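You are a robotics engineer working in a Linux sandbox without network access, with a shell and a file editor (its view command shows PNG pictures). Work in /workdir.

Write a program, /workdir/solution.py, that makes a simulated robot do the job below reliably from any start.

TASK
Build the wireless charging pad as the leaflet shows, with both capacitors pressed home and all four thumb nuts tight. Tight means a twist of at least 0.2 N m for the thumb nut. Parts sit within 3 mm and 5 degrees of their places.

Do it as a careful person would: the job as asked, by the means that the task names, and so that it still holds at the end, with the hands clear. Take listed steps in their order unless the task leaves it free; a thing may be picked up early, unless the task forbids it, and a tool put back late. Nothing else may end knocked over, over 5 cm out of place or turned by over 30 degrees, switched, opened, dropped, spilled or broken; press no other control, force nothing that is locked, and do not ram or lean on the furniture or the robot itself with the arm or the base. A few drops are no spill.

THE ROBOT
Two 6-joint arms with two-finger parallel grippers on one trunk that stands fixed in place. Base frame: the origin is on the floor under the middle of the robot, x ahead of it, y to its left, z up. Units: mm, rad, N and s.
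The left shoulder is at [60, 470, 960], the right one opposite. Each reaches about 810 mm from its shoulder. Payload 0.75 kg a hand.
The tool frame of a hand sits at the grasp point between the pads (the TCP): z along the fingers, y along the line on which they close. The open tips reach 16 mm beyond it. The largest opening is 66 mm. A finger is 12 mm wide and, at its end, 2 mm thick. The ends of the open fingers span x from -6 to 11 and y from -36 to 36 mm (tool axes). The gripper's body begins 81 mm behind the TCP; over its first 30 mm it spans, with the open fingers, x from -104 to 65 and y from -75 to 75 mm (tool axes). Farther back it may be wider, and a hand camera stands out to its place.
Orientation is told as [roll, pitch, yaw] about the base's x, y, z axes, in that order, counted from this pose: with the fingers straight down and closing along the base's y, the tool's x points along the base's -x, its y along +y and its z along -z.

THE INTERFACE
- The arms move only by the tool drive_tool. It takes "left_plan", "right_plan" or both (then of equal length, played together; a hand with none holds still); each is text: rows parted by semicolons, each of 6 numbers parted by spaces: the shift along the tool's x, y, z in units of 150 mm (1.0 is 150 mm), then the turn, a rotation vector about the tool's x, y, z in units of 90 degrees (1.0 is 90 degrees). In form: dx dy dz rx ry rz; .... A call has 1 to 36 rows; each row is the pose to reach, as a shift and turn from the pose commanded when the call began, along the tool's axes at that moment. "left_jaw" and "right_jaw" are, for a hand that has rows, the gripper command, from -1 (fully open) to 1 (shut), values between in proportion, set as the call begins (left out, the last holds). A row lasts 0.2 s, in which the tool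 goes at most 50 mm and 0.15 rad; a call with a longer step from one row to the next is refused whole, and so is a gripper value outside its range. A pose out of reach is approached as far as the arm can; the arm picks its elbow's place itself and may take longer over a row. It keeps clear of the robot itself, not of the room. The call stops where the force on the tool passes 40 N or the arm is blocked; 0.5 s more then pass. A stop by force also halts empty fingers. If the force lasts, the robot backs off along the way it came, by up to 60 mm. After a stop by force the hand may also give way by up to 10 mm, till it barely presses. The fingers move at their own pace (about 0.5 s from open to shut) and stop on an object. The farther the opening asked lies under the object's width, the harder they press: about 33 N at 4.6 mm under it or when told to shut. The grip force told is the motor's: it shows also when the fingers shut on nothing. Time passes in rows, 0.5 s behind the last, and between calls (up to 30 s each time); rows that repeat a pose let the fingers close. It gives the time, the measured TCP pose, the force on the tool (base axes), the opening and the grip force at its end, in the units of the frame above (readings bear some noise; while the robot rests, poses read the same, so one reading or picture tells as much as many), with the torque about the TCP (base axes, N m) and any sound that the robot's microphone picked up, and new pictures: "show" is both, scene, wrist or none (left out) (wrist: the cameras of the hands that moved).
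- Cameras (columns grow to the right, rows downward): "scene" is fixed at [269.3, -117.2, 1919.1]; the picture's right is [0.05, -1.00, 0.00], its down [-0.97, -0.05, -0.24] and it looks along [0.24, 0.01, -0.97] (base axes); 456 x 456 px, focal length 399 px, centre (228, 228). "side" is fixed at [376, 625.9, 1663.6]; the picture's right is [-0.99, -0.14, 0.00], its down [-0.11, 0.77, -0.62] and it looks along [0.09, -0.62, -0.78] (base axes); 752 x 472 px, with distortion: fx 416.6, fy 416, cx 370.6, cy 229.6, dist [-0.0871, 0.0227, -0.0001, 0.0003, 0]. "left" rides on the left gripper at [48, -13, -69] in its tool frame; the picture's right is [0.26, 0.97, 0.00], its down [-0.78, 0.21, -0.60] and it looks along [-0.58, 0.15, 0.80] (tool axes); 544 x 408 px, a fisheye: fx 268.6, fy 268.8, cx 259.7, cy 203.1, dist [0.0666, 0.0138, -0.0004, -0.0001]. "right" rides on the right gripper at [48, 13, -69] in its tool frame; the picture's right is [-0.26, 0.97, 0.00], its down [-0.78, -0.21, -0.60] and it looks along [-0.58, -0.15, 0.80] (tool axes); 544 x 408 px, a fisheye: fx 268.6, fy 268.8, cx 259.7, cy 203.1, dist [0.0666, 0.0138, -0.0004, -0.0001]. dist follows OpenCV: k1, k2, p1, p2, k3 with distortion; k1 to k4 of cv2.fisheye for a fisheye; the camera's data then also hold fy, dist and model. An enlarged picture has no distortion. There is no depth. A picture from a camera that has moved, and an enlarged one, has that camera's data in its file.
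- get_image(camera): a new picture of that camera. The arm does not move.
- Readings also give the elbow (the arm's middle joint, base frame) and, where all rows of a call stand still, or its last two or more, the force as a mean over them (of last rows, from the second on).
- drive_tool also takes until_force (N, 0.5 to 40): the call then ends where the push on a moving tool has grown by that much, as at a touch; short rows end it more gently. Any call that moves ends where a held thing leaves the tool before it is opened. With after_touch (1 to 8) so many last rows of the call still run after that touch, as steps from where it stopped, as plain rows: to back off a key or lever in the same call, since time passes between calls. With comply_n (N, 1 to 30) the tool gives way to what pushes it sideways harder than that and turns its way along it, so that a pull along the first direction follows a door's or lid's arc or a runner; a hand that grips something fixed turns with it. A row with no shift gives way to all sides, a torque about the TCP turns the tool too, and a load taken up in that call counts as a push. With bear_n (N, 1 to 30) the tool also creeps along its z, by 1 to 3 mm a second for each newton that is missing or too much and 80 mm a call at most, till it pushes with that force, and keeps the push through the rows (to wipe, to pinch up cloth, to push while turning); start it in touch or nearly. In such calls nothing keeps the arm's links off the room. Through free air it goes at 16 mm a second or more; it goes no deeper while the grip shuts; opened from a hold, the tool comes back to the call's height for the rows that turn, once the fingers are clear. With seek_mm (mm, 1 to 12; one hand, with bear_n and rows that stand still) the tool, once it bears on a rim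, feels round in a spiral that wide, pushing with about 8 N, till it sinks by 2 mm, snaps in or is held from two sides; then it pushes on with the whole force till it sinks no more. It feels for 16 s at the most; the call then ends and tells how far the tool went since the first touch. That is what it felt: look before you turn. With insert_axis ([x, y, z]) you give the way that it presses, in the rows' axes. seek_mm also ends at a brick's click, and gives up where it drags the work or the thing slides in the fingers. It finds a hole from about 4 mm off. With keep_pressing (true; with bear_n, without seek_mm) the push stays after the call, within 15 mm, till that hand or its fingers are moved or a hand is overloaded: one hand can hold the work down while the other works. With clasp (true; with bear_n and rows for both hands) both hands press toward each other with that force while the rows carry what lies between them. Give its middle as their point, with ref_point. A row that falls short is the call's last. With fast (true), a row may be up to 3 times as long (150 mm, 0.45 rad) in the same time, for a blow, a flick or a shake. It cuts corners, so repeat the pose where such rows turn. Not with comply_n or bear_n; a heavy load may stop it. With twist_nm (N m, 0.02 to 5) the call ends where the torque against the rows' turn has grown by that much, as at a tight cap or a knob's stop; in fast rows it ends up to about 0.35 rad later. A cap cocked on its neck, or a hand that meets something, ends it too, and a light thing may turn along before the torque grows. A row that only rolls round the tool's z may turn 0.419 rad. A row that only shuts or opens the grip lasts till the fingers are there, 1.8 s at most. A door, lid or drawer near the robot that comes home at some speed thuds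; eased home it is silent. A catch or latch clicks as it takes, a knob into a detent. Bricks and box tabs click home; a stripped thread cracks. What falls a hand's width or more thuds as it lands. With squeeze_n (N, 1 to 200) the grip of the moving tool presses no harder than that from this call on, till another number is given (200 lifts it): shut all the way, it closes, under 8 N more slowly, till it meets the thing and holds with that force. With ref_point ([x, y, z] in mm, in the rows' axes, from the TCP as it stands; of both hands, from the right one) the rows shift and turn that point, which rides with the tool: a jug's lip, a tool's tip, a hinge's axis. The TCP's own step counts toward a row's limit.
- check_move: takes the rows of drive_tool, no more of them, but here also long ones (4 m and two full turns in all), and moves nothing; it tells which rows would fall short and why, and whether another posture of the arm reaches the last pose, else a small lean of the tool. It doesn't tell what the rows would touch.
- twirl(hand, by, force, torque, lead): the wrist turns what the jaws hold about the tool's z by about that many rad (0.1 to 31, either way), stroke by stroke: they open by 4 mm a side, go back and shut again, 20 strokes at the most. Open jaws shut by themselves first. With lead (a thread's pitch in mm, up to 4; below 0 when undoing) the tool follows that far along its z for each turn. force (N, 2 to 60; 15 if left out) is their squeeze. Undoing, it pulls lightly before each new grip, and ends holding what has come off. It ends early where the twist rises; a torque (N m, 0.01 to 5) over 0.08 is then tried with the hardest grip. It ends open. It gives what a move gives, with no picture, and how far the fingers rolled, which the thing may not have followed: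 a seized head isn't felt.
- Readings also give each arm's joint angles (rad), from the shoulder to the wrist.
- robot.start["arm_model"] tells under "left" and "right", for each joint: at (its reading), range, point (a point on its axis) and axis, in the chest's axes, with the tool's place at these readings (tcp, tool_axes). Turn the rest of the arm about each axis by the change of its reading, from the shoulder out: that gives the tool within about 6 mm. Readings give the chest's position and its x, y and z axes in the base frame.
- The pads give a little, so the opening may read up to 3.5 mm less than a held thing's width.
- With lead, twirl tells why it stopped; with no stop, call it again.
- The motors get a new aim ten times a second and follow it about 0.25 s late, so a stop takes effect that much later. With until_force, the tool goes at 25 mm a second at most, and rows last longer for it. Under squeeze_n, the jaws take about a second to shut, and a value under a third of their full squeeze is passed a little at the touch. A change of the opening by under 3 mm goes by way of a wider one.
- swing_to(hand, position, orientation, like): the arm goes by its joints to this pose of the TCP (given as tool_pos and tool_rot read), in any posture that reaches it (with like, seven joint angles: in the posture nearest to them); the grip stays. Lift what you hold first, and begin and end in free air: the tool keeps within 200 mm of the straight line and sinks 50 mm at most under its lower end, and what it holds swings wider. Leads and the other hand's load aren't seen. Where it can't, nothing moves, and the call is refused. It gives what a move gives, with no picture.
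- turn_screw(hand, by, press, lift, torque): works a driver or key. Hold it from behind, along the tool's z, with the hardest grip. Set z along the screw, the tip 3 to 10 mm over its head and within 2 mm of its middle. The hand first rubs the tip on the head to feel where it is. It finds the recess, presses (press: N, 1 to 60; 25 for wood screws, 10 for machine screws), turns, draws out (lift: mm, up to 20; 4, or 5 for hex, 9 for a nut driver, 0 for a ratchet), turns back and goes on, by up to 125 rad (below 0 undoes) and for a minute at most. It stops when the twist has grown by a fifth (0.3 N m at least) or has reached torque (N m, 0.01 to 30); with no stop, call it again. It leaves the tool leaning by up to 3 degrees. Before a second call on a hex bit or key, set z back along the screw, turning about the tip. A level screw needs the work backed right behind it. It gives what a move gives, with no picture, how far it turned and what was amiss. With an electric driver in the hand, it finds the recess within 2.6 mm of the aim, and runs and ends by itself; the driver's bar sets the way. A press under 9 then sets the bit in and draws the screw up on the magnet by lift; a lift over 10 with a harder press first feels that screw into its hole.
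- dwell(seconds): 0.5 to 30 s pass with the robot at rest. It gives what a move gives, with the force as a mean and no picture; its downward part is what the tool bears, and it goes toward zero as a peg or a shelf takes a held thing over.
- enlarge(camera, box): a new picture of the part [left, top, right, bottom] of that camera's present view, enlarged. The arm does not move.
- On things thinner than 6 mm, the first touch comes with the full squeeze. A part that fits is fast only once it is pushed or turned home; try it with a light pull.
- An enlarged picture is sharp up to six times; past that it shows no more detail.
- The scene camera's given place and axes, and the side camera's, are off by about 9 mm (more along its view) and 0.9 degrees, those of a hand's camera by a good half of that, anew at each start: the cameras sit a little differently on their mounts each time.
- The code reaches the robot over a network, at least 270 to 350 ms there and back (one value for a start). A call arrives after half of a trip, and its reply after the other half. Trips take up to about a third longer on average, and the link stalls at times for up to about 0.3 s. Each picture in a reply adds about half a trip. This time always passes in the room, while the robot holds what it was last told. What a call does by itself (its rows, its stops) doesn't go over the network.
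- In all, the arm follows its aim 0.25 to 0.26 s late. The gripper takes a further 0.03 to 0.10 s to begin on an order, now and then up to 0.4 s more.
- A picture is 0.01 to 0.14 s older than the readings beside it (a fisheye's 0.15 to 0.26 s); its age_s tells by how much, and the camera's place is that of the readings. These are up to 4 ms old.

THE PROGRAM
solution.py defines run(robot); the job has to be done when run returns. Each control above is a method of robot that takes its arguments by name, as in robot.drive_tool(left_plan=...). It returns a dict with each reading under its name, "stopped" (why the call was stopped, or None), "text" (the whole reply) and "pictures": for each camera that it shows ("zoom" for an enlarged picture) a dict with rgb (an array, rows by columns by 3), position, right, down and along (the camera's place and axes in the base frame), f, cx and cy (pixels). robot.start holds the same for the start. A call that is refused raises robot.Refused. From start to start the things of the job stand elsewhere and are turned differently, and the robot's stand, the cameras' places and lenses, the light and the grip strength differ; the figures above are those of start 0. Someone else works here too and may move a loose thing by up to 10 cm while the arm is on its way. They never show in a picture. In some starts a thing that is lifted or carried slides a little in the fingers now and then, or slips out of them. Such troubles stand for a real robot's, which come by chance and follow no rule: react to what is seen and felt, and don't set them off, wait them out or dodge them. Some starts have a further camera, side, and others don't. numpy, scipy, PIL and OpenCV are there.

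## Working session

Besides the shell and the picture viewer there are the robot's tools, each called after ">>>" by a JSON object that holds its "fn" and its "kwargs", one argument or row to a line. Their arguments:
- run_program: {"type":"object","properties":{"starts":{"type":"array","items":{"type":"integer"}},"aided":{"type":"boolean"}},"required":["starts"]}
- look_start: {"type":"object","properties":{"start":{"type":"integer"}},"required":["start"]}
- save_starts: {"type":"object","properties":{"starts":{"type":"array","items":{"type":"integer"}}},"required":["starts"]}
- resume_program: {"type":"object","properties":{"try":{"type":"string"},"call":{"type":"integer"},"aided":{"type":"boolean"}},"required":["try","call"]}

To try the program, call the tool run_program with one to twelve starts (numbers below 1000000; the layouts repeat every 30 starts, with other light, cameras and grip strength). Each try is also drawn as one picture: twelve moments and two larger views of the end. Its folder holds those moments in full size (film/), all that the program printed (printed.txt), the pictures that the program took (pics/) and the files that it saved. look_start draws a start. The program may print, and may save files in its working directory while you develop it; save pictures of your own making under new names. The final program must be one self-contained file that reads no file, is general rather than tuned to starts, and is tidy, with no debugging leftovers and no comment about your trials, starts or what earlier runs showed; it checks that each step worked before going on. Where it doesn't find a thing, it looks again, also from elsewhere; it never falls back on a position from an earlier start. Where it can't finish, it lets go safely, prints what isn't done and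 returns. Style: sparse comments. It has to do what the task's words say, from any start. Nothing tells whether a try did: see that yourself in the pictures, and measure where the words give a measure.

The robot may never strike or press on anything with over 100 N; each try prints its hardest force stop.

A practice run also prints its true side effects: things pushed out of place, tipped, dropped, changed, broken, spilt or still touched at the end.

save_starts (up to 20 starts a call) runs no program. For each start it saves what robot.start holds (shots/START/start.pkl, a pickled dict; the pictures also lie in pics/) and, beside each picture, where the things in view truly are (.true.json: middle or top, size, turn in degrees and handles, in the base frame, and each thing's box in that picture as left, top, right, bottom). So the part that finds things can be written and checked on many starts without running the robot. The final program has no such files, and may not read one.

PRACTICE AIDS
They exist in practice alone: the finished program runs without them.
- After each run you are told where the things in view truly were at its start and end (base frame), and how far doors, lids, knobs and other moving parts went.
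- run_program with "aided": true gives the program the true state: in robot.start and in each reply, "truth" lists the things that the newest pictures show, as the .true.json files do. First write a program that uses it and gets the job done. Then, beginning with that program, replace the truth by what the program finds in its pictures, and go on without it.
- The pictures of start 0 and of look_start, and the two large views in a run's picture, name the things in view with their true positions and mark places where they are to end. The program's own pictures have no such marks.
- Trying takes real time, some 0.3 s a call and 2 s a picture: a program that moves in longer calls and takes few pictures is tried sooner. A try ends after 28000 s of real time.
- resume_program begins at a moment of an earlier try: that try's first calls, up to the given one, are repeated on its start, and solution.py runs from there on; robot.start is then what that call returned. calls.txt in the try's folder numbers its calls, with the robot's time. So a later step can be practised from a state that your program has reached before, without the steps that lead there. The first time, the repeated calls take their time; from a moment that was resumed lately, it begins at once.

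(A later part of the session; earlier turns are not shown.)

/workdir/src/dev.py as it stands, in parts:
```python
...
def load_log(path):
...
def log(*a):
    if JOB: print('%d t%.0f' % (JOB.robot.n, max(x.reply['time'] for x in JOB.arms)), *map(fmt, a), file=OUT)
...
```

```bash
cd /workdir && cat src/40_find.py src/45_detect.py; cat cx.py st.py sn.py o.sh
```

```text
# ---------------------------------------------------------------- finding the base, and learning each arm's errors from it

def level_grid(centre, half, z, step):
    half = np.broadcast_to(half, 2)
    x, y = np.meshgrid(centre[0] + steps_to(half[0], step), centre[1] + steps_to(half[1], step))
    return np.dstack([x, y, np.full(x.shape, z)])


def find_base(view, centre, spread, yaws):
    """Looks for the pattern of black brackets round the given place."""
    step, half = 2., 70
    points = level_grid(centre, spread + half * step, BENCH + PLATE + 3, step)
    colours, seen = view.colours(points)
    grey = colours.mean(2) + 10
    dark = (np.clip((.85 - grey / cv2.morphologyEx(grey, cv2.MORPH_CLOSE, np.ones((11, 11)))) / .3, 0, 1) * seen).astype(np.float32)
    dark = (cv2.GaussianBlur(dark, (0, 0), 1.2) - cv2.GaussianBlur(dark, (0, 0), 5)) * seen
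    found = []
    for scale, yaw in itertools.product((.92, .96, 1, 1.04, 1.08), yaws):
        pattern = np.zeros((2 * half + 1,) * 2, np.uint8)
        for look, rings in BASE.solids:
            if look == 'black':
                corners = (rings[0] @ rot_z(yaw).T)[:, :2] * scale / step + half
                cv2.fillConvexPoly(pattern, np.round(corners * 8).astype(np.int32), 255, cv2.LINE_AA, 3)
        _, score, _, (i, j) = cv2.minMaxLoc(cv2.matchTemplate(dark, np.float32(pattern / pattern.sum()), cv2.TM_CCORR))
        hub = view.eye + (points[j + half, i + half] - view.eye) / scale
        found.append((score, pose(hub - UP * 3, rot_z(yaw))))
    found.sort(key=lambda v: -v[0])
    guesses = []
    for _, T in found[:60]:
        if len(guesses) < 2 or all(abs(wrap(yaw_of(T) - yaw_of(other))) > .4 for other in guesses):
            guesses.append(T)
    fits = [Fit([view], BASE, T, belief(40, 40, 40, .3, .3, .3), 10.) for T in guesses[:7]]
    best = max(fits, key=lambda fit: fit.support)
    return best if best.support > .6 and best.count > 250 else None


def find_fingers(arm, pictures):
    """Where the open fingers truly are, in the tool's frame as the camera's told place has it."""
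    shape, views = fingers(66.), [View(picture, arm.told_mount) for picture in pictures]
    guesses = [pose(d) for d in grid(steps_to(16, 1.6), steps_to(12, 1.5), steps_to(16, 4))]
    scores = sum(Outline(view, shape, np.eye(4), 100).scores(guesses, 3.) for view in views[:2])
    return Fit(views, shape, np.eye(4), belief(6, 6, 6, .006, .006, .006), 7., guesses[scores.argmax()])


def calibrate(arms, sightings, places):
    """Fits joint offsets, shoulders and camera mounts to sightings of shapes that stand level. Returns their places."""
    n = 15 * len(arms)
    spreads = np.r_[np.tile(np.r_[[.05] * 6, 3, 3, 2, np.ones(6)], len(arms)), 3, .006, .006, np.tile([50, 50, .2], len(places))]
    doubts = {arm: np.linalg.cholesky(np.linalg.inv(arm.fingers.weight) + np.diag([.2, .2, .2, .002, .002, .002]) ** 2) for arm in arms}

    def settings(x):
        trunk = nudged(pose((450, 0, BENCH)), np.r_[0, 0, x[n:n + 3], 0]) @ pose((-450, 0, -BENCH))
        values = {arm: (v[:6], shifted(trunk, v[6:9]), inv(nudged(arm.fingers.pose, doubts[arm] @ v[9:])) @ arm.told_mount)
                  for arm, v in zip(arms, x[:n].reshape(-1, 15))}
        return values, {shape: flat(*T[:2, 3] + v[:2], T[2, 3], yaw_of(T) + v[2])
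                        for (shape, T), v in zip(places.items(), x[n + 3:].reshape(-1, 3))}

    seen = []
    for arm, view, shape, fit in sightings:
        doubt = np.linalg.inv(fit.weight) + np.diag([.25, .25, .25, .001, .001, .001]) ** 2 * (1 if shape is BASE else 4)
        seen.append((arm, view.joints, view.camera, shape, fit.pose, np.linalg.inv(np.linalg.cholesky(doubt))))

    def residuals(x):
        values, where = settings(x)
        out = []
        for arm, q, camera, shape, T, weight in seen:
            offset, root, mount = values[arm]
            miss = weight @ difference(camera @ inv(root @ fk(arm.side, q + offset) @ mount) @ where[shape], T)
            out.append(miss / (1 + miss @ miss / 60) ** .25)
        return np.r_[np.concatenate(out), x / spreads]

    values, where = settings(least_squares(residuals, np.zeros(len(spreads)), x_scale=spreads, method='lm', ftol=1e-4).x)
    for arm in arms:
        arm.offset, arm.root, arm.mount = values[arm]
    return where


def white_balance(views, base):
    """The gains that make the grey plate grey."""
    found = []
    for view in views:
        colours, seen = view.colours(apply(base, level_grid((20, 0), (100, 80), 0, 4)))
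        found.append(colours[seen & (colours.min(2) > 60) & (colours.max(2) < 235)])
    cast = np.median(np.log(np.vstack(found) / np.vstack(found).mean(1, keepdims=True)), 0)
    return views[0].gain * np.exp(-cast)


# ---------------------------------------------------------------- finding the trays and the parts

HUES = {'mat': (-.165, -.085), 'tray': (-.105, .075), 'grey': (0, -.02), 'red': (.9, -.06), 'gold': (.25, -.92),
        'copper': (.45, -.32), 'pink': (.22, .03), 'beige': (.07, -.28)}


def share_of(hue, tones):
    """How surely each tone is of that hue and of no other."""
    odds = {}
    for name, (a, b) in HUES.items():
        spread = .045 + .18 * np.hypot(a, b)
        odds[name] = (1 + ((tones[..., 1] - a) ** 2 + (tones[..., 2] - b) ** 2) / (8 * spread ** 2)) ** -6
    return odds[hue] / sum(odds.values())


def worth(view, points):
    """A view counts for more the nearer it is and the steeper it looks down."""
    sight = view.eye - points
    return np.maximum(sight[..., 2], 0) ** 3 / (sight ** 2).sum(-1) ** 2.5 * 1e5


def evidence(views, points, hue, shade=0):
    """How far the views agree on the hue at a grid of points; with a shade, also on its being lighter or darker than round about."""
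    total, weights = np.zeros(points.shape[:2]), np.zeros(points.shape[:2])
    for view in views:
        rows, columns = np.nonzero(view.inside(view.project(points[::6, ::6])) & (worth(view, points[::6, ::6]) > .04))
        if len(rows):
            window = np.s_[max(6 * rows.min() - 6, 0):6 * rows.max() + 7, max(6 * columns.min() - 6, 0):6 * columns.max() + 7]
            colours, seen = view.colours(points[window])
            tones = tone(colours)
            share, weight = share_of(hue, tones), seen * worth(view, points[window])
            if shade:
                about = cv2.medianBlur(np.uint8(tones[..., 0] * 40), 31) / 40
                share *= np.clip(.5 + shade * (tones[..., 0] - about) / .3, 0, 1)
            total[window] += share * weight
            weights[window] += weight
    return np.float32(total / (weights + .02))


def match(image, outlines, step, ring=6.):
    """For each place of some outlines: the mean of the image inside them, less most of that just outside."""
    half = int((np.abs(np.vstack(outlines)).max() + ring) / step) + 2
    inside = np.zeros((2 * half + 1,) * 2, np.uint8)
    for outline in outlines:
        cv2.fillConvexPoly(inside, cv2.convexHull(np.int32(np.round((outline / step + half) * 8))), 1, cv2.LINE_8, 3)
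    outside = cv2.dilate(inside, round_kernel(int(ring / step))) - inside
    return cv2.filter2D(image, -1, np.float32(inside / inside.sum() - .7 * outside / outside.sum()), borderType=cv2.BORDER_CONSTANT)


def find_fixtures(views, near):
    """The places of the two trays and of the bench."""
    points = level_grid(near, (330, 600), BENCH + 6, 4.)
    blue, found = evidence(views, points, 'tray'), []
    outlines = [tray.solids[0][1][0, :, :2] for tray in TRAYS]
    for yaw in steps_to(15, 1) * DEG:
        _, score, _, (i, j) = cv2.minMaxLoc(match(blue, [outline @ rot_z(yaw)[:2, :2].T for outline in outlines], 4., 16.))
        found.append((score, flat(*points[j, i, :2], BENCH, yaw)))
    middle, places = max(found, key=lambda v: v[0])[1], {}
    bare, views = views, [view.among([(TABLE, middle)]) for view in views]
    for tray, outline in zip(TRAYS, outlines):
        centre, found = outline.mean(0), []
        for yaw in yaw_of(middle) + steps_to(12, 1.5) * DEG:
            scores = match(blue, [(outline - centre) @ rot_z(yaw)[:2, :2].T], 4., 16.)
            scores[np.linalg.norm(points - apply(middle, np.r_[centre, 0]), axis=2) > 110] = 0
            _, score, _, (i, j) = cv2.minMaxLoc(scores)
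            found.append((score, flat(*points[j, i, :2], BENCH, yaw) @ flat(*-centre, 0)))
        guess = max(found, key=lambda v: v[0])[1]
        fits = [Fit(views, tray, guess, belief(30, 30, .3, .001, .001, .08), reach) for reach in (7., 14.)]
        fit = max(fits, key=lambda fit: fit.support)
        if fit.support < .3:
            raise Trouble('a tray was not found')
        places[tray] = fit.pose
    middle = mean_pose(list(places.values()))
    views = [view.among(list(places.items()) + [(FLOOR, middle), (BACKDROP, middle)]) for view in bare]
    edge = Fit(views, TABLE, middle, belief(15, .1, .1, .0001, .0001, .02), 10.)
    return {TABLE: edge.pose if edge.support > .15 else middle, FLOOR: middle, **places}


def best_views(views, point, count=3):
    seeing = [view for view in views if view.inside(view.project(point), 15)]
    return sorted(seeing, key=lambda view: -worth(view, point))[:count]


def tidy(kind, T):
    """A round part's turn about its own axis can't be seen: it is taken as the one that has its y level."""
    if not kind.round:
        return T
    if abs(T[2, 2]) > .99:
        return T @ flat(0, 0, 0, -yaw_of(T) * np.sign(T[2, 2]))
    y = unit(np.cross(T[:3, 2], UP))
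    return pose(T[:3, 3], np.c_[np.cross(y, T[:3, 2]), y, T[:3, 2]])


def levelled(kind, T, relief):
    """The pose in which the part lies flat on what is under it, if there is such a one close by."""
    ups = np.vstack([kind.rests @ turn[:3, :3] for turn in kind.turns])
    up = ups[(ups @ T[2, :3]).argmax()]
    axis = T[:3, :3] @ up
    if axis[2] < np.cos(12 * DEG):
        return None
    T = pose(T[:3, 3], rot_exp(unit(np.cross(axis, UP)) * np.arccos(min(axis[2], 1))) @ T[:3, :3])
    corners = apply(T, kind.shape.corners)
    feet = corners[corners[:, 2] < corners[:, 2].min() + .5]
    ground = relief.under(feet.mean(0) + np.linspace(0, .9, 12)[:, None, None] * (feet - feet.mean(0)))
    drops = np.array([np.median(ground), ground.max()]) - feet[:, 2].min()
    drop = drops[np.abs(drops).argmin()]
    return raised(T, drop) if abs(drop) < 4.5 else None


def right_way_up(views, T):
    """Above 0 where the capacitor's print and legs are seen where T has them, below 0 where at the other end."""
    total = 0.
    for view, (side, turn) in itertools.product(views, ((1, np.eye(4)), (-1, HALF_TURNS[2]))):
        P, sight = T @ turn, view.eye - T[:3, 3]
        facing, nearness = P[:3, 2] @ unit(sight), 300 / norm(sight)
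        if facing > .15:
            colours, seen = view.colours(apply(P, level_grid((0, 0), (11, 2.5), 14.8, .8)))
            red = tone(view.sample(view.project(apply(P, level_grid((0, 0), (17, 7), 14.8, 1.)))))[..., 1]
            pale = 1 - tone(colours)[..., 1] / max(np.percentile(red, 85), .5)
            total += side * facing * nearness * (np.clip(pale - .2, -.2, .2) * seen).mean()
        for x in (-15, 15) if abs(facing) < .6 else ():
            points = apply(P, grid(x + np.array([-4., 0, 4]), [0], (-17.5, -18.5, -19.5)).reshape(3, 3, 3))
            colours, seen = view.among([(CAPACITOR_BODY, P)]).colours(points, 3.)
            left, middle, right = tone(colours).mean(1) * (1, 2, 2)
            total += side * seen.all() * nearness * .2 * min(norm(middle - left), norm(middle - right), norm(middle - (left + right) / 2), .4)
    return total


def sunk(kind, T, relief):
    """How deep the part would lie in what is under it."""
    points = apply(T, kind.shape.points[::3])
    return np.max(np.min([relief.under(points + d) for d in grid((-2, 2), (-2, 2), [0])], 0) - points[:, 2])


def fit_loose(views, kind, guesses, relief, reach=6.):
    """The best of the fits from some guesses, laid flat where that suits the views as well."""
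    fits = sorted((Fit(views, kind.shape, T, belief(6, 6, 4, .25, .25, .3), reach, doubtful=True) for T in guesses),
                  key=lambda fit: -fit.support)
    best = None
    for fit in [fit for fit in fits[:3] if fit.support >= fits[0].support - .2]:
        fit.flat, level = False, levelled(kind, tidy(kind, fit.pose), relief)
        if level is not None:
            other = Fit(views, kind.shape, level, belief(5, 5, .3, .004, .004, .3), 3., doubtful=True)
            other.flat, other.support = True, other.support + .1
            fit = other if other.support > fit.support else fit
        if fit.count < 30 or sunk(kind, fit.pose, relief) > 4:
            fit.support = 0.
        fit.merit = fit.support + .1 * (abs(fit.pose[2, 2]) > .95)
        best = fit if best is None or fit.merit > best.merit else best
    best.pose = tidy(kind, best.pose)
    return best


def fit_part(views, kind, guesses, relief, reach=6.):
    """As fit_loose, and with a capacitor the right way round."""
    fit = fit_loose(views, kind, guesses, relief, reach)
    if kind is CAPACITOR and fit.merit > .3:
        both = [fit, fit_loose(views, kind, [fit.pose @ HALF_TURNS[2]], relief, 3.)]
        fit = max(both, key=lambda fit: fit.support + 2 * right_way_up(views, fit.pose))
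    return fit


def tumbled(views, centre):
    """Poses, at any slant, in which a capacitor's body touches the planes that graze its red patch in each view."""
    normals, offsets = [], []
    for view in views:
        count, patches = cv2.connectedComponents(np.uint8(share_of('red', tone(view.rgb * view.gain)) > .6))
        hits = cv2.remap(np.float32(patches), np.float32(view.project(level_grid(centre, 10, centre[2], 2))), None, cv2.INTER_NEAREST)
        if hits.any():
            pixels = np.argwhere(patches == np.bincount(np.int32(hits[hits > 0])).argmax())[:, ::-1]
            rays, sight = view.rays(pixels), unit(centre - view.eye)
            for angle in np.arange(16) * PI / 8:
                out = rot_exp(sight * angle) @ unit(np.cross(sight, view.camera[:3, 0]))
                slopes = (rays @ out) / (rays @ sight)
                if view.inside(pixels[slopes.argmax()]):
                    normals.append(unit(out - slopes.max() * sight))
                    offsets.append(normals[-1] @ view.eye)
    if len(normals) < 12:
        return []
    normals, turns = np.array(normals), Rotation.random(6000, random_state=0).as_matrix()
    gaps = np.array(offsets) - normals @ centre - np.abs(normals @ turns) @ CAPACITOR_BODY.corners.max(0)
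    shifts = gaps @ normals @ np.linalg.inv(normals.T @ normals + .01 * np.eye(3))
    misfit, found = np.minimum(np.abs(gaps - shifts @ normals.T), 4).sum(1), []
    for k in np.argsort(misfit)[:30]:
        if len(found) < 3 and all(np.abs(np.diag(turns[k].T @ T[:3, :3])).min() < .92 for T in found):
            found.append(pose(centre + shifts[k], turns[k]))
    return found


def find_parts(views, kind, count, centre, half, relief, keep_out, known):
    """Up to so many fits of parts of a kind in an area, other than the known ones, the best first."""
    step = 4. if kind is COIL else 2.
    points = level_grid(centre, half, 0., step)
    floor, allowed = relief.floor(points), (relief.under(points, 4) > BENCH - 1) & (keep_out.under(points, 5) < BENCH)
    body, trials, images = kind.shape.solids[0][1].reshape(-1, 3), [], {}
    for up in kind.rests:
        height = 21 if kind is COVER else 39 if kind is SPACER and up[2] else 9
        if height not in images:
            images[height] = evidence(views, points + (floor + height)[..., None] * UP, kind.hue, kind.shade) * allowed
        yaws = [0.] if kind is COIL or (kind.round and up[2]) else np.arange(0, 180, 10) * DEG
        poses = [flat(0, 0, 0, yaw) @ kind.lying(up) for yaw in yaws]
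        scores = np.array([match(images[height], [apply(T, body)[:, :2]], step) for T in poses])
        trials.append((poses, scores.max(0), scores.argmax(0)))
    points[..., 2] = floor
    score, fits = np.max([trial[1] for trial in trials], 0), []
    for _ in range(2 * count + 10):
        peak = np.unravel_index(score.argmax(), score.shape)
        if score[peak] < .2 or sum(fit.merit > .8 + score[peak] for fit in fits) >= count:
            break
        distance = np.linalg.norm(points[..., :2] - points[peak][:2], axis=2)
        near = [view.among((kind.shape, fit.pose) for fit in fits) for view in best_views(views, points[peak] + 15 * UP)]
        guesses = []
        for poses, scores, which in trials:
            at = np.unravel_index(np.where(distance < 12, scores, -1).argmax(), score.shape)
            guesses += alternatives(near, kind, shifted(poses[which[at]], points[at]), relief)
        if kind is CAPACITOR:
            guesses += tumbled(near, points[peak] + 16 * UP)
        fit = fit_part(near, kind, guesses, relief)
        fit.merit += score[peak]
        score[distance < 12] = 0
        if fit.support > .45 and all(norm(fit.pose[:3, 3] - other.pose[:3, 3]) > 11 for other in fits + known):
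            fits.append(fit)
            corners = apply(fit.pose, body)[:, :2] - points[0, 0, :2]
            covered = cv2.fillConvexPoly(np.zeros(score.shape, np.uint8), cv2.convexHull(np.int32(corners / step + .5)), 1)
            score[cv2.dilate(covered, round_kernel(2)) > 0] = 0
    return sorted(fits, key=lambda fit: -fit.merit)[:count]


def alternatives(views, kind, T, relief):
    """Guesses at a part's pose, given where its outline lies."""
    if kind is COIL:
        turned = [T @ flat(0, 0, 0, yaw) for yaw in np.arange(0, 360, 3) * DEG]
        tab = np.array([apply(other, grid((80, 88, 102), (-24, -5, 0, 5, 24), [3])) for other in turned])
        beige = sum(share_of('beige', tone(view.sample(view.project(tab)))).mean(1) for view in views)
        return [turned[ndimage.uniform_filter1d(beige, 3, mode='wrap').argmax()]] if views else [T]
    if kind is COVER:
        return [T, raised(T, relief.under(apply(T, level_grid((0, 0), 80, 0, 4))).max() - T[2, 3])]
    return [T]
import glob,sys
exec(''.join(open(f).read() for f in sorted(glob.glob('/workdir/src/[1-9]*.py'))+['/workdir/src/dev.py']))
from mont import mont
KINDS={k.name:k for k in LEAFLET_ORDER}
def unpack(d):
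    v=View.__new__(View); v.veiled=False; v.__dict__.update(d); v.rgb=cv2.imdecode(d['rgb'],1); N=NAMED()
    v.others=[(fingers(s[1]) if isinstance(s,tuple) else getattr(N[s],'shape',N[s]),T) for s,T in d['others']]; return v
def contexts(run,*names):
    C=pickle.load(open(f'runs/{run}/ctx.pkl','rb')) if os.path.exists(f'runs/{run}/ctx.pkl') else load_log(f'runs/{run}/snaps/ctx.pkl')
    C=[c for c in C if not names or c['name'] in names]
    for c in C: c['run']=run; c['views']=[unpack(d) for d in c['views']]; c['kind']=KINDS.get(c['kind'])
    return C
def tile(fit,text,size=300,k=0):
    if len(fit.outlines)<=k: return np.zeros((size,size,3),np.uint8)
    o=fit.outlines[k]; v=o.view; px=v.project(apply(fit.pose,o.points)); e,_=o.errors(fit.pose); c=(px.min(0)+px.max(0))/2; h=max((px.max(0)-px.min(0)).max()/2+12,30); s=size/2/h
    M=np.float32([[s,0,s*(h-c[0]+.5)-.5],[0,s,s*(h-c[1]+.5)-.5]])
    im=cv2.warpAffine(np.uint8(255*(np.clip(v.rgb*v.gain,0,255)/255.)**.7),M,(size,size),flags=cv2.INTER_CUBIC)[:,:,::-1].copy()
    for p,m,x in zip(px,o.merit,e): cv2.circle(im,tuple(np.round((M@np.r_[p,1])*8).astype(int)),6,(0,255,0) if m>0 and abs(x)<.8 else (0,200,255) if m>0 else (255,0,255),-1,cv2.LINE_AA,3)
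    cv2.putText(im,text,(2,12),0,.42,(0,255,255),1); return im
exec(open('cx.py').read())
class R:
    Refused=KeyError
    def __init__(s,run): s.start=load_log(f'runs/{run}/log.pkl')[0]['r']; s.n=0
def state(run,n=None):
    fs=sorted(glob.glob(f'runs/{run}/snaps/state*.pkl')); f=fs[-1] if n is None else [f for f in fs if int(f[-8:-4])<=n][-1]
    return restore(Job(R(run)),f)
import sys,glob,cv2,numpy as np
from mont import mont
# sn.py size cols run:pattern ...
size,cols=int(sys.argv[1]),int(sys.argv[2]); ims=[]
for a in sys.argv[3:]:
    run,pats=a.split(':'); r,s=run.split('_')
    for pat in pats.split(','):
        if '-' in pat:
            lo,rest=pat.split('-'); hi=''.join(c for c in rest if c.isdigit()); nm=rest[len(hi):]
            fs=[f for f in sorted(glob.glob(f'runs/{int(r):03d}_start{s}/snaps/*_{nm}*.jpg')) if int(lo)<=int(f.split('/')[-1][:4])<=int(hi)]
        else:
            n=''.join(c for c in pat if c.isdigit()); nm=pat[len(n):]
            fs=sorted(glob.glob(f'runs/{int(r):03d}_start{s}/snaps/{("%04d"%int(n)) if n else "*"}_{nm}*.jpg'))
        for f in fs:
            im=cv2.imread(f); k=size/im.shape[1]; im=cv2.resize(im,None,fx=k,fy=k,interpolation=cv2.INTER_AREA if k<1 else cv2.INTER_CUBIC)
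            cv2.putText(im,s+' '+f.split('/')[-1].lstrip('0').rsplit('_',1)[0],(2,12),0,.42,(0,255,255),1); ims.append(im)
mont(ims,'v/a.png',cols)
#!/bin/bash
# o.sh run start lo hi [grep -v pattern]
awk -v lo=$3 -v hi=$4 '$1>=lo && $1<=hi' runs/$(printf %03d $1)_start$2/out.txt | grep -v "CHECKPOINT" | grep -Ev "${5:-XXXX}" | sed -E 's/ t[0-9]+ / /; s/-0\.0/0/g; s/([ [])0\.0/\10/g; s/([ [-])0\./\1./g' | cut -c1-150
```

```bash
cd /workdir && cat x13.py | head -30; ./o.sh 23 19 55 400 'home|base|press|lined' | head -90
```

```text
def probe(job, nut):
    if not nut.tight: return
    bench = job.bench
    arm, stroke = bench.best_stroke(job.arms, nut)
    def go():
        base, _ = job.sight_nut(nut, job.visit(arm, raised(bench.base @ stroke[0], LOOK_HEIGHT), jaw=66.))
        job.reach_for(arm, base @ stroke[0], NUT_WIDTH + 14)
        job.close_on(arm, NUT_WIDTH)
        return list(base @ stroke)
    for twist in (.2, .26, .32, .4):
        poses = go(); q = arm.q[5]
        try:
            arm.follow(poses[1:9], twist_nm=twist)
            log('PROBE', twist, 'no stop', np.array(arm.reply[arm.side + '_moment']) * 100)
            job.let_go(arm, NUT_WIDTH + 14)
            break
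        except Stopped as e:
            log('PROBE', twist, 'turned %.0f' % ((arm.q[5] - q) / DEG), e, np.array(arm.reply[arm.side + '_moment']) * 100)
            job.recover()
    if stroke[0][2, 2] < -.998 and getattr(job, 'twirls', 0) < 2:
        job.twirls = getattr(job, 'twirls', 0) + 1
        go()
        r = job.robot.twirl(hand=arm.side, by=1., lead=1., torque=[.3, .22][job.twirls % 2]); arm.note(r)
        log('TWIRL', [.3, .22][job.twirls % 2], r['stopped'], [l for l in r['text'].split('\n') if not l.startswith(('left', 'right', 'chest', 'time'))])
        arm.aim, arm.synced = arm.read.copy(), False
        job.recover()
STAGES = lambda s: [SPACER, COVER, NUT] if s in (0, 2, 7, 16) else [CAPACITOR]
CAP = 1700
56 refit thumb nut .80 204 True [-.1 0 .3 0 -.1 0]
56 carry spacer r(381,-81,760 t0) w16 l0 q1.15 g9 -> r(430,-117,765 t0) w16 l0 q1.11 g9 stop
57 refit spacer .87 212 True [-1.0 .3 .1 .1 -.1 0]
59 reached [-.1 -.1 .3 .2 -.3 -.3]
60 shut 14.80 of 16 30.90
60 held .81/0.52 190 px 2.2 NEW [-.2 -.1 -1.0 0 -.3 1.1] w 14.8
60 skew [-.5 .2] [.2 .1 -.5 -.1 .1 0]
62 held .81/0.81 190 px .3  [.1 0 -.1 0 .1 .8] w 14.8
64 down [-.2 .4 .2 .1 -.1 -.3]
67 refit spacer .90 213 True [1.3 .5 .2 0 0 0]
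67 carry spacer r(338,-15,760 t0) w16 l0 q0.97 g9 -> r(304,-99,760 t0) w16 l0 q1.48 g9 stop
68 refit spacer .87 210 True [-.7 .5 .2 0 .1 0]
70 reached [.1 -.5 -1.3 -.1 0 .1]
71 shut 14.60 of 16 30.80
71 held .81/0.64 190 px 1.2 NEW [.2 -.1 -1.0 0 -.2 .6] w 14.6
71 skew [-.8 .3] [.3 .3 -.7 -.3 .2 .1]
73 held .82/0.82 190 px .2  [0 0 0 -.1 -.1 .3] w 14.6
75 down [-.4 -.6 .5 .1 -.1 0]
78 refit spacer .91 215 True [1.2 .7 .2 0 .1 0]
78 carry ferrite bar l(323,102,746 t0) w50 l0 q1.45 g8 -> l(400,285,751 t0) w50 l0 q1.75 g8 stop
80 refit ferrite bar .92 204 True [-.3 .8 -.1 0 -.1 -.3]
82 reached [-.8 .5 -.2 .3 -.1 -.2]
83 shut 48.80 of 50 31.20
83 held .90/0.59 203 px 2.0 NEW [-.5 .5 0 -.2 -1.5 0] w 48.8
83 skew [.4 1.5] [-.2 0 .3 .7 1.2 0]
85 held .93/0.92 203 px .3  [0 .1 0 -.1 0 -.1] w 48.8
87 down [.3 .2 0 0 0 -.2]
90 refit ferrite bar .94 204 True [.2 -.1 .1 -.1 -.1 0]
90 carry ferrite bar r(299,-21,746 t0) w15 l0 q1.13 g9 -> r(388,-123,751 t0) w15 l0 q1.31 g9 stop
92 refit ferrite bar .80 174 True [0 .6 0 0 0 0]
94 reached [-.2 -.2 -.3 -.1 0 -.1]
95 shut 14.00 of 15 31.00
95 held .80/0.55 190 px 2.5 NEW [-.2 0 -1.1 -.1 -1.5 -.3] w 14.0
95 skew [-.3 1.6] [0 .2 -.3 -1.5 -.1 0]
97 held .80/0.71 197 px .6  [0 -.1 .2 .1 -.3 .5] w 14.0
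99 down [.5 -.3 -.2 -.2 -.2 -.1]
102 refit ferrite bar .92 168 True [.3 -.4 .1 0 0 -.9]
102 slide left .23 [-86.6 -41.0 0 0 0 0]
106 reached [-.2 -.9 -.1 -.3 0 -.1]
107 shut 19.60 of 20.00 30.90
108 sliding [-.4 3.1 -.1 0 .4 .4] [.3 -2.5 0 0 0 -.2]
109 sliding [.6 1.3 0 0 .7 .4] [-.1 -3.5 0 0 0 -.4]
110 sliding [-.6 -.7 .3 0 .5 -.1] [.4 -3.0 0 0 0 -.3]
111 sliding [-2.2 -2.0 .7 0 .6 -.3] [2.1 -1.4 0 0 0 -.2]
112 sliding [.1 -1.2 .8 -.1 .5 -.2] [2.0 -.4 0 0 0 -.1]
113 sliding [-2.7 -2.8 .7 -.2 .4 -.5] [4.2 1.8 0 0 0 .2]
116 routes capacitor [.8 9.8]
116 carry capacitor l(538,437,766 t0) w20 l15 q1.56 g9 -> l(506,74,773 t0) w20 l15 q0.77 g9 seat
117 refit capacitor .88 214 True [.1 -.1 -.2 -.1 -.1 .2]
119 reached [-1.4 0 -.4 -.1 -.2 0]
120 shut 18.80 of 20 31.20
120 held .78/0.52 237 px .9 NEW [0 .3 .2 .5 0 .2] w 18.8
120 skew [.3 -.1] [-.2 0 .2 0 0 0]
122 held .85/0.71 236 px 1.3 NEW [0 -.1 -.8 .1 .9 .2] w 18.8
123 held .84/0.82 238 px .8  [.1 0 .2 0 .6 -.1] w 18.8
124 held .83/0.81 238 px .8  [.1 .1 .2 -.1 .6 -.2] w 18.8
129 HEARD snap
133 inspect capacitor .88 458 [.1 .3 -.7 -.5 -1.3 .5]
133 routes capacitor [9.8]
133 carry capacitor l(368,470,750 t90) w42 l45 q1.95 g9 -> l(322,9,772 t0) w42 l45 q1.54 g9 stop
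134 refit capacitor .92 182 True [-.5 1.8 -1.0 -.4 0 .5]
136 reached [-.5 .7 .2 0 .4 -.1]
137 shut 40.80 of 42 30.90
137 held .83/0.46 178 px 2.1 NEW [-.2 .6 -.3 -.4 -.8 .3] w 40.8
137 skew [-.1 .9] [0 .1 0 -.8 0 0]
139 held .77/0.77 226 px .6  [-.5 .1 .5 0 -.1 .1] w 40.8
141 down [-.9 -2.2 -4.9 -.3 -.1 0]
144 refit capacitor .64 201 True [2.7 -1.5 0 .2 0 -.2]
144 routes capacitor [1.1]
144 carry capacitor r(324,5,772 t0) w42 l23 q1.37 g9 -> r(509,-46,773 t0) w42 l23 q0.77 g9 seat
146 refit capacitor .52 226 True [-2.3 -2.2 0 .1 -.1 -1.7]
146 routes capacitor [1.1]
146 carry capacitor r(322,3,772 t0) w42 l23 q1.39 g9 -> r(509,-46,773 t0) w42 l23 q0.77 g9 seat
147 refit capacitor .56 226 True [-.4 .1 -.1 .2 -.1 1.2]
150 reached [-.8 -.5 -.2 0 0 .3]
151 shut 40.80 of 42 31.00
151 held .82/0.38 225 px 5.9 NEW [-2.2 -.1 6.9 .1 .8 .1] w 40.8
153 held .86/0.79 172 px .5  [.2 0 -.5 -.2 .2 -.2] w 40.8
154 held .83/0.78 225 px .7  [.1 0 0 0 1.1 -.1] w 40.8
155 held .83/0.78 225 px .8  [.1 -.1 -.1 .1 1.1 -.1] w 40.8
164 held .78/0.76 225 px .5  [-.1 -.1 .1 .2 .7 -.1] w 40.8
164 in [-2.7 -2.2 -1.3 -.2 .2 -.1]
168 inspect capacitor .85 501 [-3.0 -1.7 -1.1 .5 -.9 .2]
171 inspect capacitor .86 1225 [-3.0 -1.9 -1.0 .1 -.7 .2]
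171 found capacitor .91/1.69 (507,-48,773 t180)
171 routes capacitor [1000.0]
174 refit capacitor .81 958 True [.2 .1 -.2 0 -.1 .1]
174 routes capacitor [1000.0]
174 carry spacer r(431,-116,765 t0) w16 l0 q1.10 g9 -> r(424,-171,765 t0) w16 l0 q1.34 g9 stop
175 refit spacer .89 212 True [-.7 -.1 .2 0 0 0]
```

```bash
cd /workdir && ./o.sh 23 26 25 400 'home|base|press|lined' | tail -50; ls runs/023_start26 runs/023_start26/film | head -40
```

```text
164 TROUBLE a capacitor is out of reach
166 routes capacitor [1000.0]
169 refit capacitor .59 797 False [-.1 .3 -.5 .2 0 .2]
169 routes capacitor [1000.0]
169 TROUBLE a capacitor is out of reach
171 routes capacitor [1000.0]
174 refit capacitor .59 791 False [.3 -.4 -.2 .1 .2 .1]
174 routes capacitor [1000.0]
174 TROUBLE a capacitor is out of reach
176 routes capacitor [1000.0]
179 refit capacitor .57 727 False [.2 .2 .4 -.2 -1.0 .1]
179 routes capacitor [1000.0]
179 TROUBLE a capacitor is out of reach
181 routes capacitor [1000.0]
184 refit capacitor .55 746 False [-.8 0 .7 -.7 1.1 -.8]
184 routes capacitor [1000.0]
184 TROUBLE a capacitor is out of reach
186 routes capacitor [1000.0]
189 refit capacitor .59 780 False [.5 .1 -.6 1.6 0 .2]
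189 routes capacitor [1000.0]
189 TROUBLE a capacitor is out of reach
191 routes capacitor [1000.0]
194 refit capacitor .56 778 False [-.1 .2 0 -.5 0 .1]
194 routes capacitor [1000.0]
194 TROUBLE a capacitor is out of reach
196 routes capacitor [1000.0]
199 refit capacitor .57 801 False [.4 -.2 -.1 -.1 .1 .4]
199 routes capacitor [1000.0]
199 TROUBLE a capacitor is out of reach
201 routes capacitor [1000.0]
204 refit capacitor .57 753 False [-.4 -.1 .5 .2 .3 -.5]
204 routes capacitor [1000.0]
204 TROUBLE a capacitor is out of reach
206 routes capacitor [1000.0]
209 refit capacitor .57 757 False [.3 .1 -.6 -.2 -.6 .2]
209 routes capacitor [1000.0]
209 TROUBLE a capacitor is out of reach
211 routes capacitor [1000.0]
214 refit capacitor .55 778 False [-.4 0 1.0 .6 .3 .7]
214 routes capacitor [1000.0]
214 TROUBLE a capacitor is out of reach
216 routes capacitor [1000.0]
219 refit capacitor .56 753 False [.4 .1 -1.0 -.7 -.2 -.5]
219 routes capacitor [1000.0]
219 TROUBLE a capacitor is out of reach
221 routes capacitor [1000.0]
224 refit capacitor .57 781 False [-.1 0 -.2 .4 -.1 -.1]
224 routes capacitor [1000.0]
224 TROUBLE a capacitor is out of reach
227 END
runs/023_start26:
calls.txt
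film
film.png
log.pkl
out.txt
pics
printed.txt
snaps
solution.py

runs/023_start26/film:
00_0s.png
01_31s.png
02_74s.png
03_108s.png
04_145s.png
05_186s.png
06_265s.png
07_335s.png
08_417s.png
09_525s.png
10_731s.png
11_853s.png
```

```bash
cd /workdir && ./o.sh 23 26 25 164 'home|base|press|lined|sliding|held|skew|reached|shut|down' | head -60; python3 - <<'E'
exec(open('cx.py').read())
L=load_log('runs/023_start26/log.pkl')
for e in L:
    for t in e['r'].get('truth',[]) or []:
        if 'apac' in t['name'] and e['n'] in (0,20,25,100,164,169,224): print(e['n'],{k:v for k,v in t.items() if k not in('box',)})
E
python3 sn.py 380 3 23_26:169r,174r,179r 23_19:134r,137h,144r
```

```text
25 sight .91 [0 .1 -.1 .1 0 0]
32 found coil .72/1.49 (622,309,745 t0)
32 found cover .80/1.39 (646,-178,759 t0)
32 found capacitor .72/1.40 (693,529,761 t0) .66/1.39 (668,438,759 t96)
32 found thumb nut .70/1.62 (421,97,747 t0) .68/1.62 (446,46,747 t0) .69/1.61 (426,-11,747 t0) .71/1.61 (621,-62,752 t0)
32 found spacer 1.00/1.64 (535,-104,765 t0) 1.02/1.63 (460,-299,765 t0) 1.00/1.62 (463,-189,765 t0) 1.00/1.60 (575,-352,760 t0)
32 found ferrite bar .88/1.48 (770,528,746 t0) .78/1.37 (532,597,746 t0) .75/1.29 (603,553,746 t0) .73/1.25 (468,418,751 t0) .64/1.14 (551,423,751 t0)
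32 carry thumb nut l(421,97,747 t0) w25 l0 q1.07 g9 -> l(419,191,747 t0) w25 l0 q1.43 g9 stop
34 refit thumb nut .68 200 True [.3 .5 .1 0 0 0]
44 refit thumb nut .70 200 True [-.4 .1 .2 0 0 0]
44 carry thumb nut l(446,46,747 t0) w25 l7 q0.88 g9 -> l(515,263,752 t0) w25 l8 q1.34 g9 stop
45 refit thumb nut .67 204 True [.4 .1 0 0 0 0]
55 refit thumb nut .70 204 True [-.5 0 .1 0 -.1 0]
55 carry thumb nut r(426,-11,747 t0) w25 l15 q0.98 g9 -> r(407,-79,747 t0) w25 l15 q1.36 g9 stop
57 refit thumb nut .70 204 True [.4 .1 .3 0 -.1 0]
67 refit thumb nut .75 204 True [.6 1.0 .3 .1 -.1 0]
67 slide left 1.51 [-117.3 -6.6 0 0 0 0]
81 routes capacitor [2.4 1000.0]
81 carry capacitor l(693,529,761 t0) w20 l30 q0.84 g9 -> l(581,129,773 t0) w20 l30 q0.73 g9 seat
82 refit capacitor .92 124 True [.8 .4 .2 0 0 0]
97 HEARD snap
101 inspect capacitor .82 417 [.3 0 -.5 .4 -2.5 -.2]
101 routes capacitor [1000.0]
104 refit capacitor .57 744 False [.7 0 -.2 -1.7 -4.8 -.3]
104 routes capacitor [1000.0]
104 TROUBLE a capacitor is out of reach
106 routes capacitor [1000.0]
109 refit capacitor .57 774 False [.2 -.3 .3 -2.1 -1.6 -.4]
109 routes capacitor [1000.0]
109 TROUBLE a capacitor is out of reach
111 routes capacitor [1000.0]
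114 refit capacitor .55 749 False [-.6 -.1 .2 0 1.8 -.5]
114 routes capacitor [1000.0]
114 TROUBLE a capacitor is out of reach
116 routes capacitor [1000.0]
119 refit capacitor .54 770 False [.5 .1 -.1 .7 -1.6 .4]
119 routes capacitor [1000.0]
119 TROUBLE a capacitor is out of reach
121 routes capacitor [1000.0]
124 refit capacitor .55 747 False [-.4 0 -.1 -.2 1.9 -.3]
124 routes capacitor [1000.0]
124 TROUBLE a capacitor is out of reach
126 routes capacitor [1000.0]
129 refit capacitor .55 774 False [.1 .2 -.1 1.1 -.4 .8]
129 routes capacitor [1000.0]
129 TROUBLE a capacitor is out of reach
131 routes capacitor [1000.0]
134 refit capacitor .56 763 False [.4 -.2 -.1 -1.0 -2.2 -.1]
134 routes capacitor [1000.0]
134 TROUBLE a capacitor is out of reach
136 routes capacitor [1000.0]
139 refit capacitor .52 776 False [-.1 .1 -.4 .1 .8 -.1]
139 routes capacitor [1000.0]
139 TROUBLE a capacitor is out of reach
141 routes capacitor [1000.0]
144 refit capacitor .56 757 False [-.2 -.2 .3 -.5 .3 -.1]
144 routes capacitor [1000.0]
144 TROUBLE a capacitor is out of reach
146 routes capacitor [1000.0]
149 refit capacitor .56 734 False [.6 .5 -1.6 -.3 1.6 .4]
0 {'name': 'film capacitor', 'centre': [687.0, 532.0, 758.0], 'size': [42.0, 20.0, 36.0], 'yaw': -137.0, 'tilt': 0, 'foot_top_z': [740.0, 776.0]}
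0 {'name': 'film capacitor', 'centre': [660.0, 442.0, 759.0], 'size': [42.0, 20.0, 36.0], 'yaw': 55.0, 'tilt': 81, 'foot_top_z': [744.0, 773.0]}
20 {'name': 'film capacitor', 'centre': [687.0, 532.0, 758.0], 'size': [42.0, 20.0, 36.0], 'yaw': -137.0, 'tilt': 0, 'foot_top_z': [740.0, 776.0]}
20 {'name': 'film capacitor', 'centre': [660.0, 442.0, 759.0], 'size': [42.0, 20.0, 36.0], 'yaw': 55.0, 'tilt': 81, 'foot_top_z': [744.0, 773.0]}
25 {'name': 'film capacitor', 'centre': [687.0, 532.0, 758.0], 'size': [42.0, 20.0, 36.0], 'yaw': -137.0, 'tilt': 0, 'foot_top_z': [740.0, 776.0]}
25 {'name': 'film capacitor', 'centre': [660.0, 442.0, 759.0], 'size': [42.0, 20.0, 36.0], 'yaw': 55.0, 'tilt': 81, 'foot_top_z': [744.0, 773.0]}
100 {'name': 'film capacitor', 'centre': [575.0, 131.0, 770.0], 'size': [42.0, 20.0, 36.0], 'yaw': 92.0, 'tilt': 0, 'foot_top_z': [752.0, 788.0]}
100 {'name': 'film capacitor', 'centre': [660.0, 442.0, 759.0], 'size': [42.0, 20.0, 36.0], 'yaw': 55.0, 'tilt': 81, 'foot_top_z': [744.0, 773.0]}
164 {'name': 'film capacitor', 'centre': [575.0, 131.0, 770.0], 'size': [42.0, 20.0, 36.0], 'yaw': 92.0, 'tilt': 0, 'foot_top_z': [752.0, 788.0]}
164 {'name': 'film capacitor', 'centre': [660.0, 442.0, 759.0], 'size': [42.0, 20.0, 36.0], 'yaw': 55.0, 'tilt': 81, 'foot_top_z': [744.0, 773.0]}
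169 {'name': 'film capacitor', 'centre': [575.0, 131.0, 770.0], 'size': [42.0, 20.0, 36.0], 'yaw': 92.0, 'tilt': 0, 'foot_top_z': [752.0, 788.0]}
169 {'name': 'film capacitor', 'centre': [660.0, 442.0, 759.0], 'size': [42.0, 20.0, 36.0], 'yaw': 55.0, 'tilt': 81, 'foot_top_z': [744.0, 773.0]}
224 {'name': 'film capacitor', 'centre': [575.0, 131.0, 770.0], 'size': [42.0, 20.0, 36.0], 'yaw': 92.0, 'tilt': 0, 'foot_top_z': [752.0, 788.0]}
224 {'name': 'film capacitor', 'centre': [660.0, 442.0, 759.0], 'size': [42.0, 20.0, 36.0], 'yaw': 55.0, 'tilt': 81, 'foot_top_z': [744.0, 773.0]}
```

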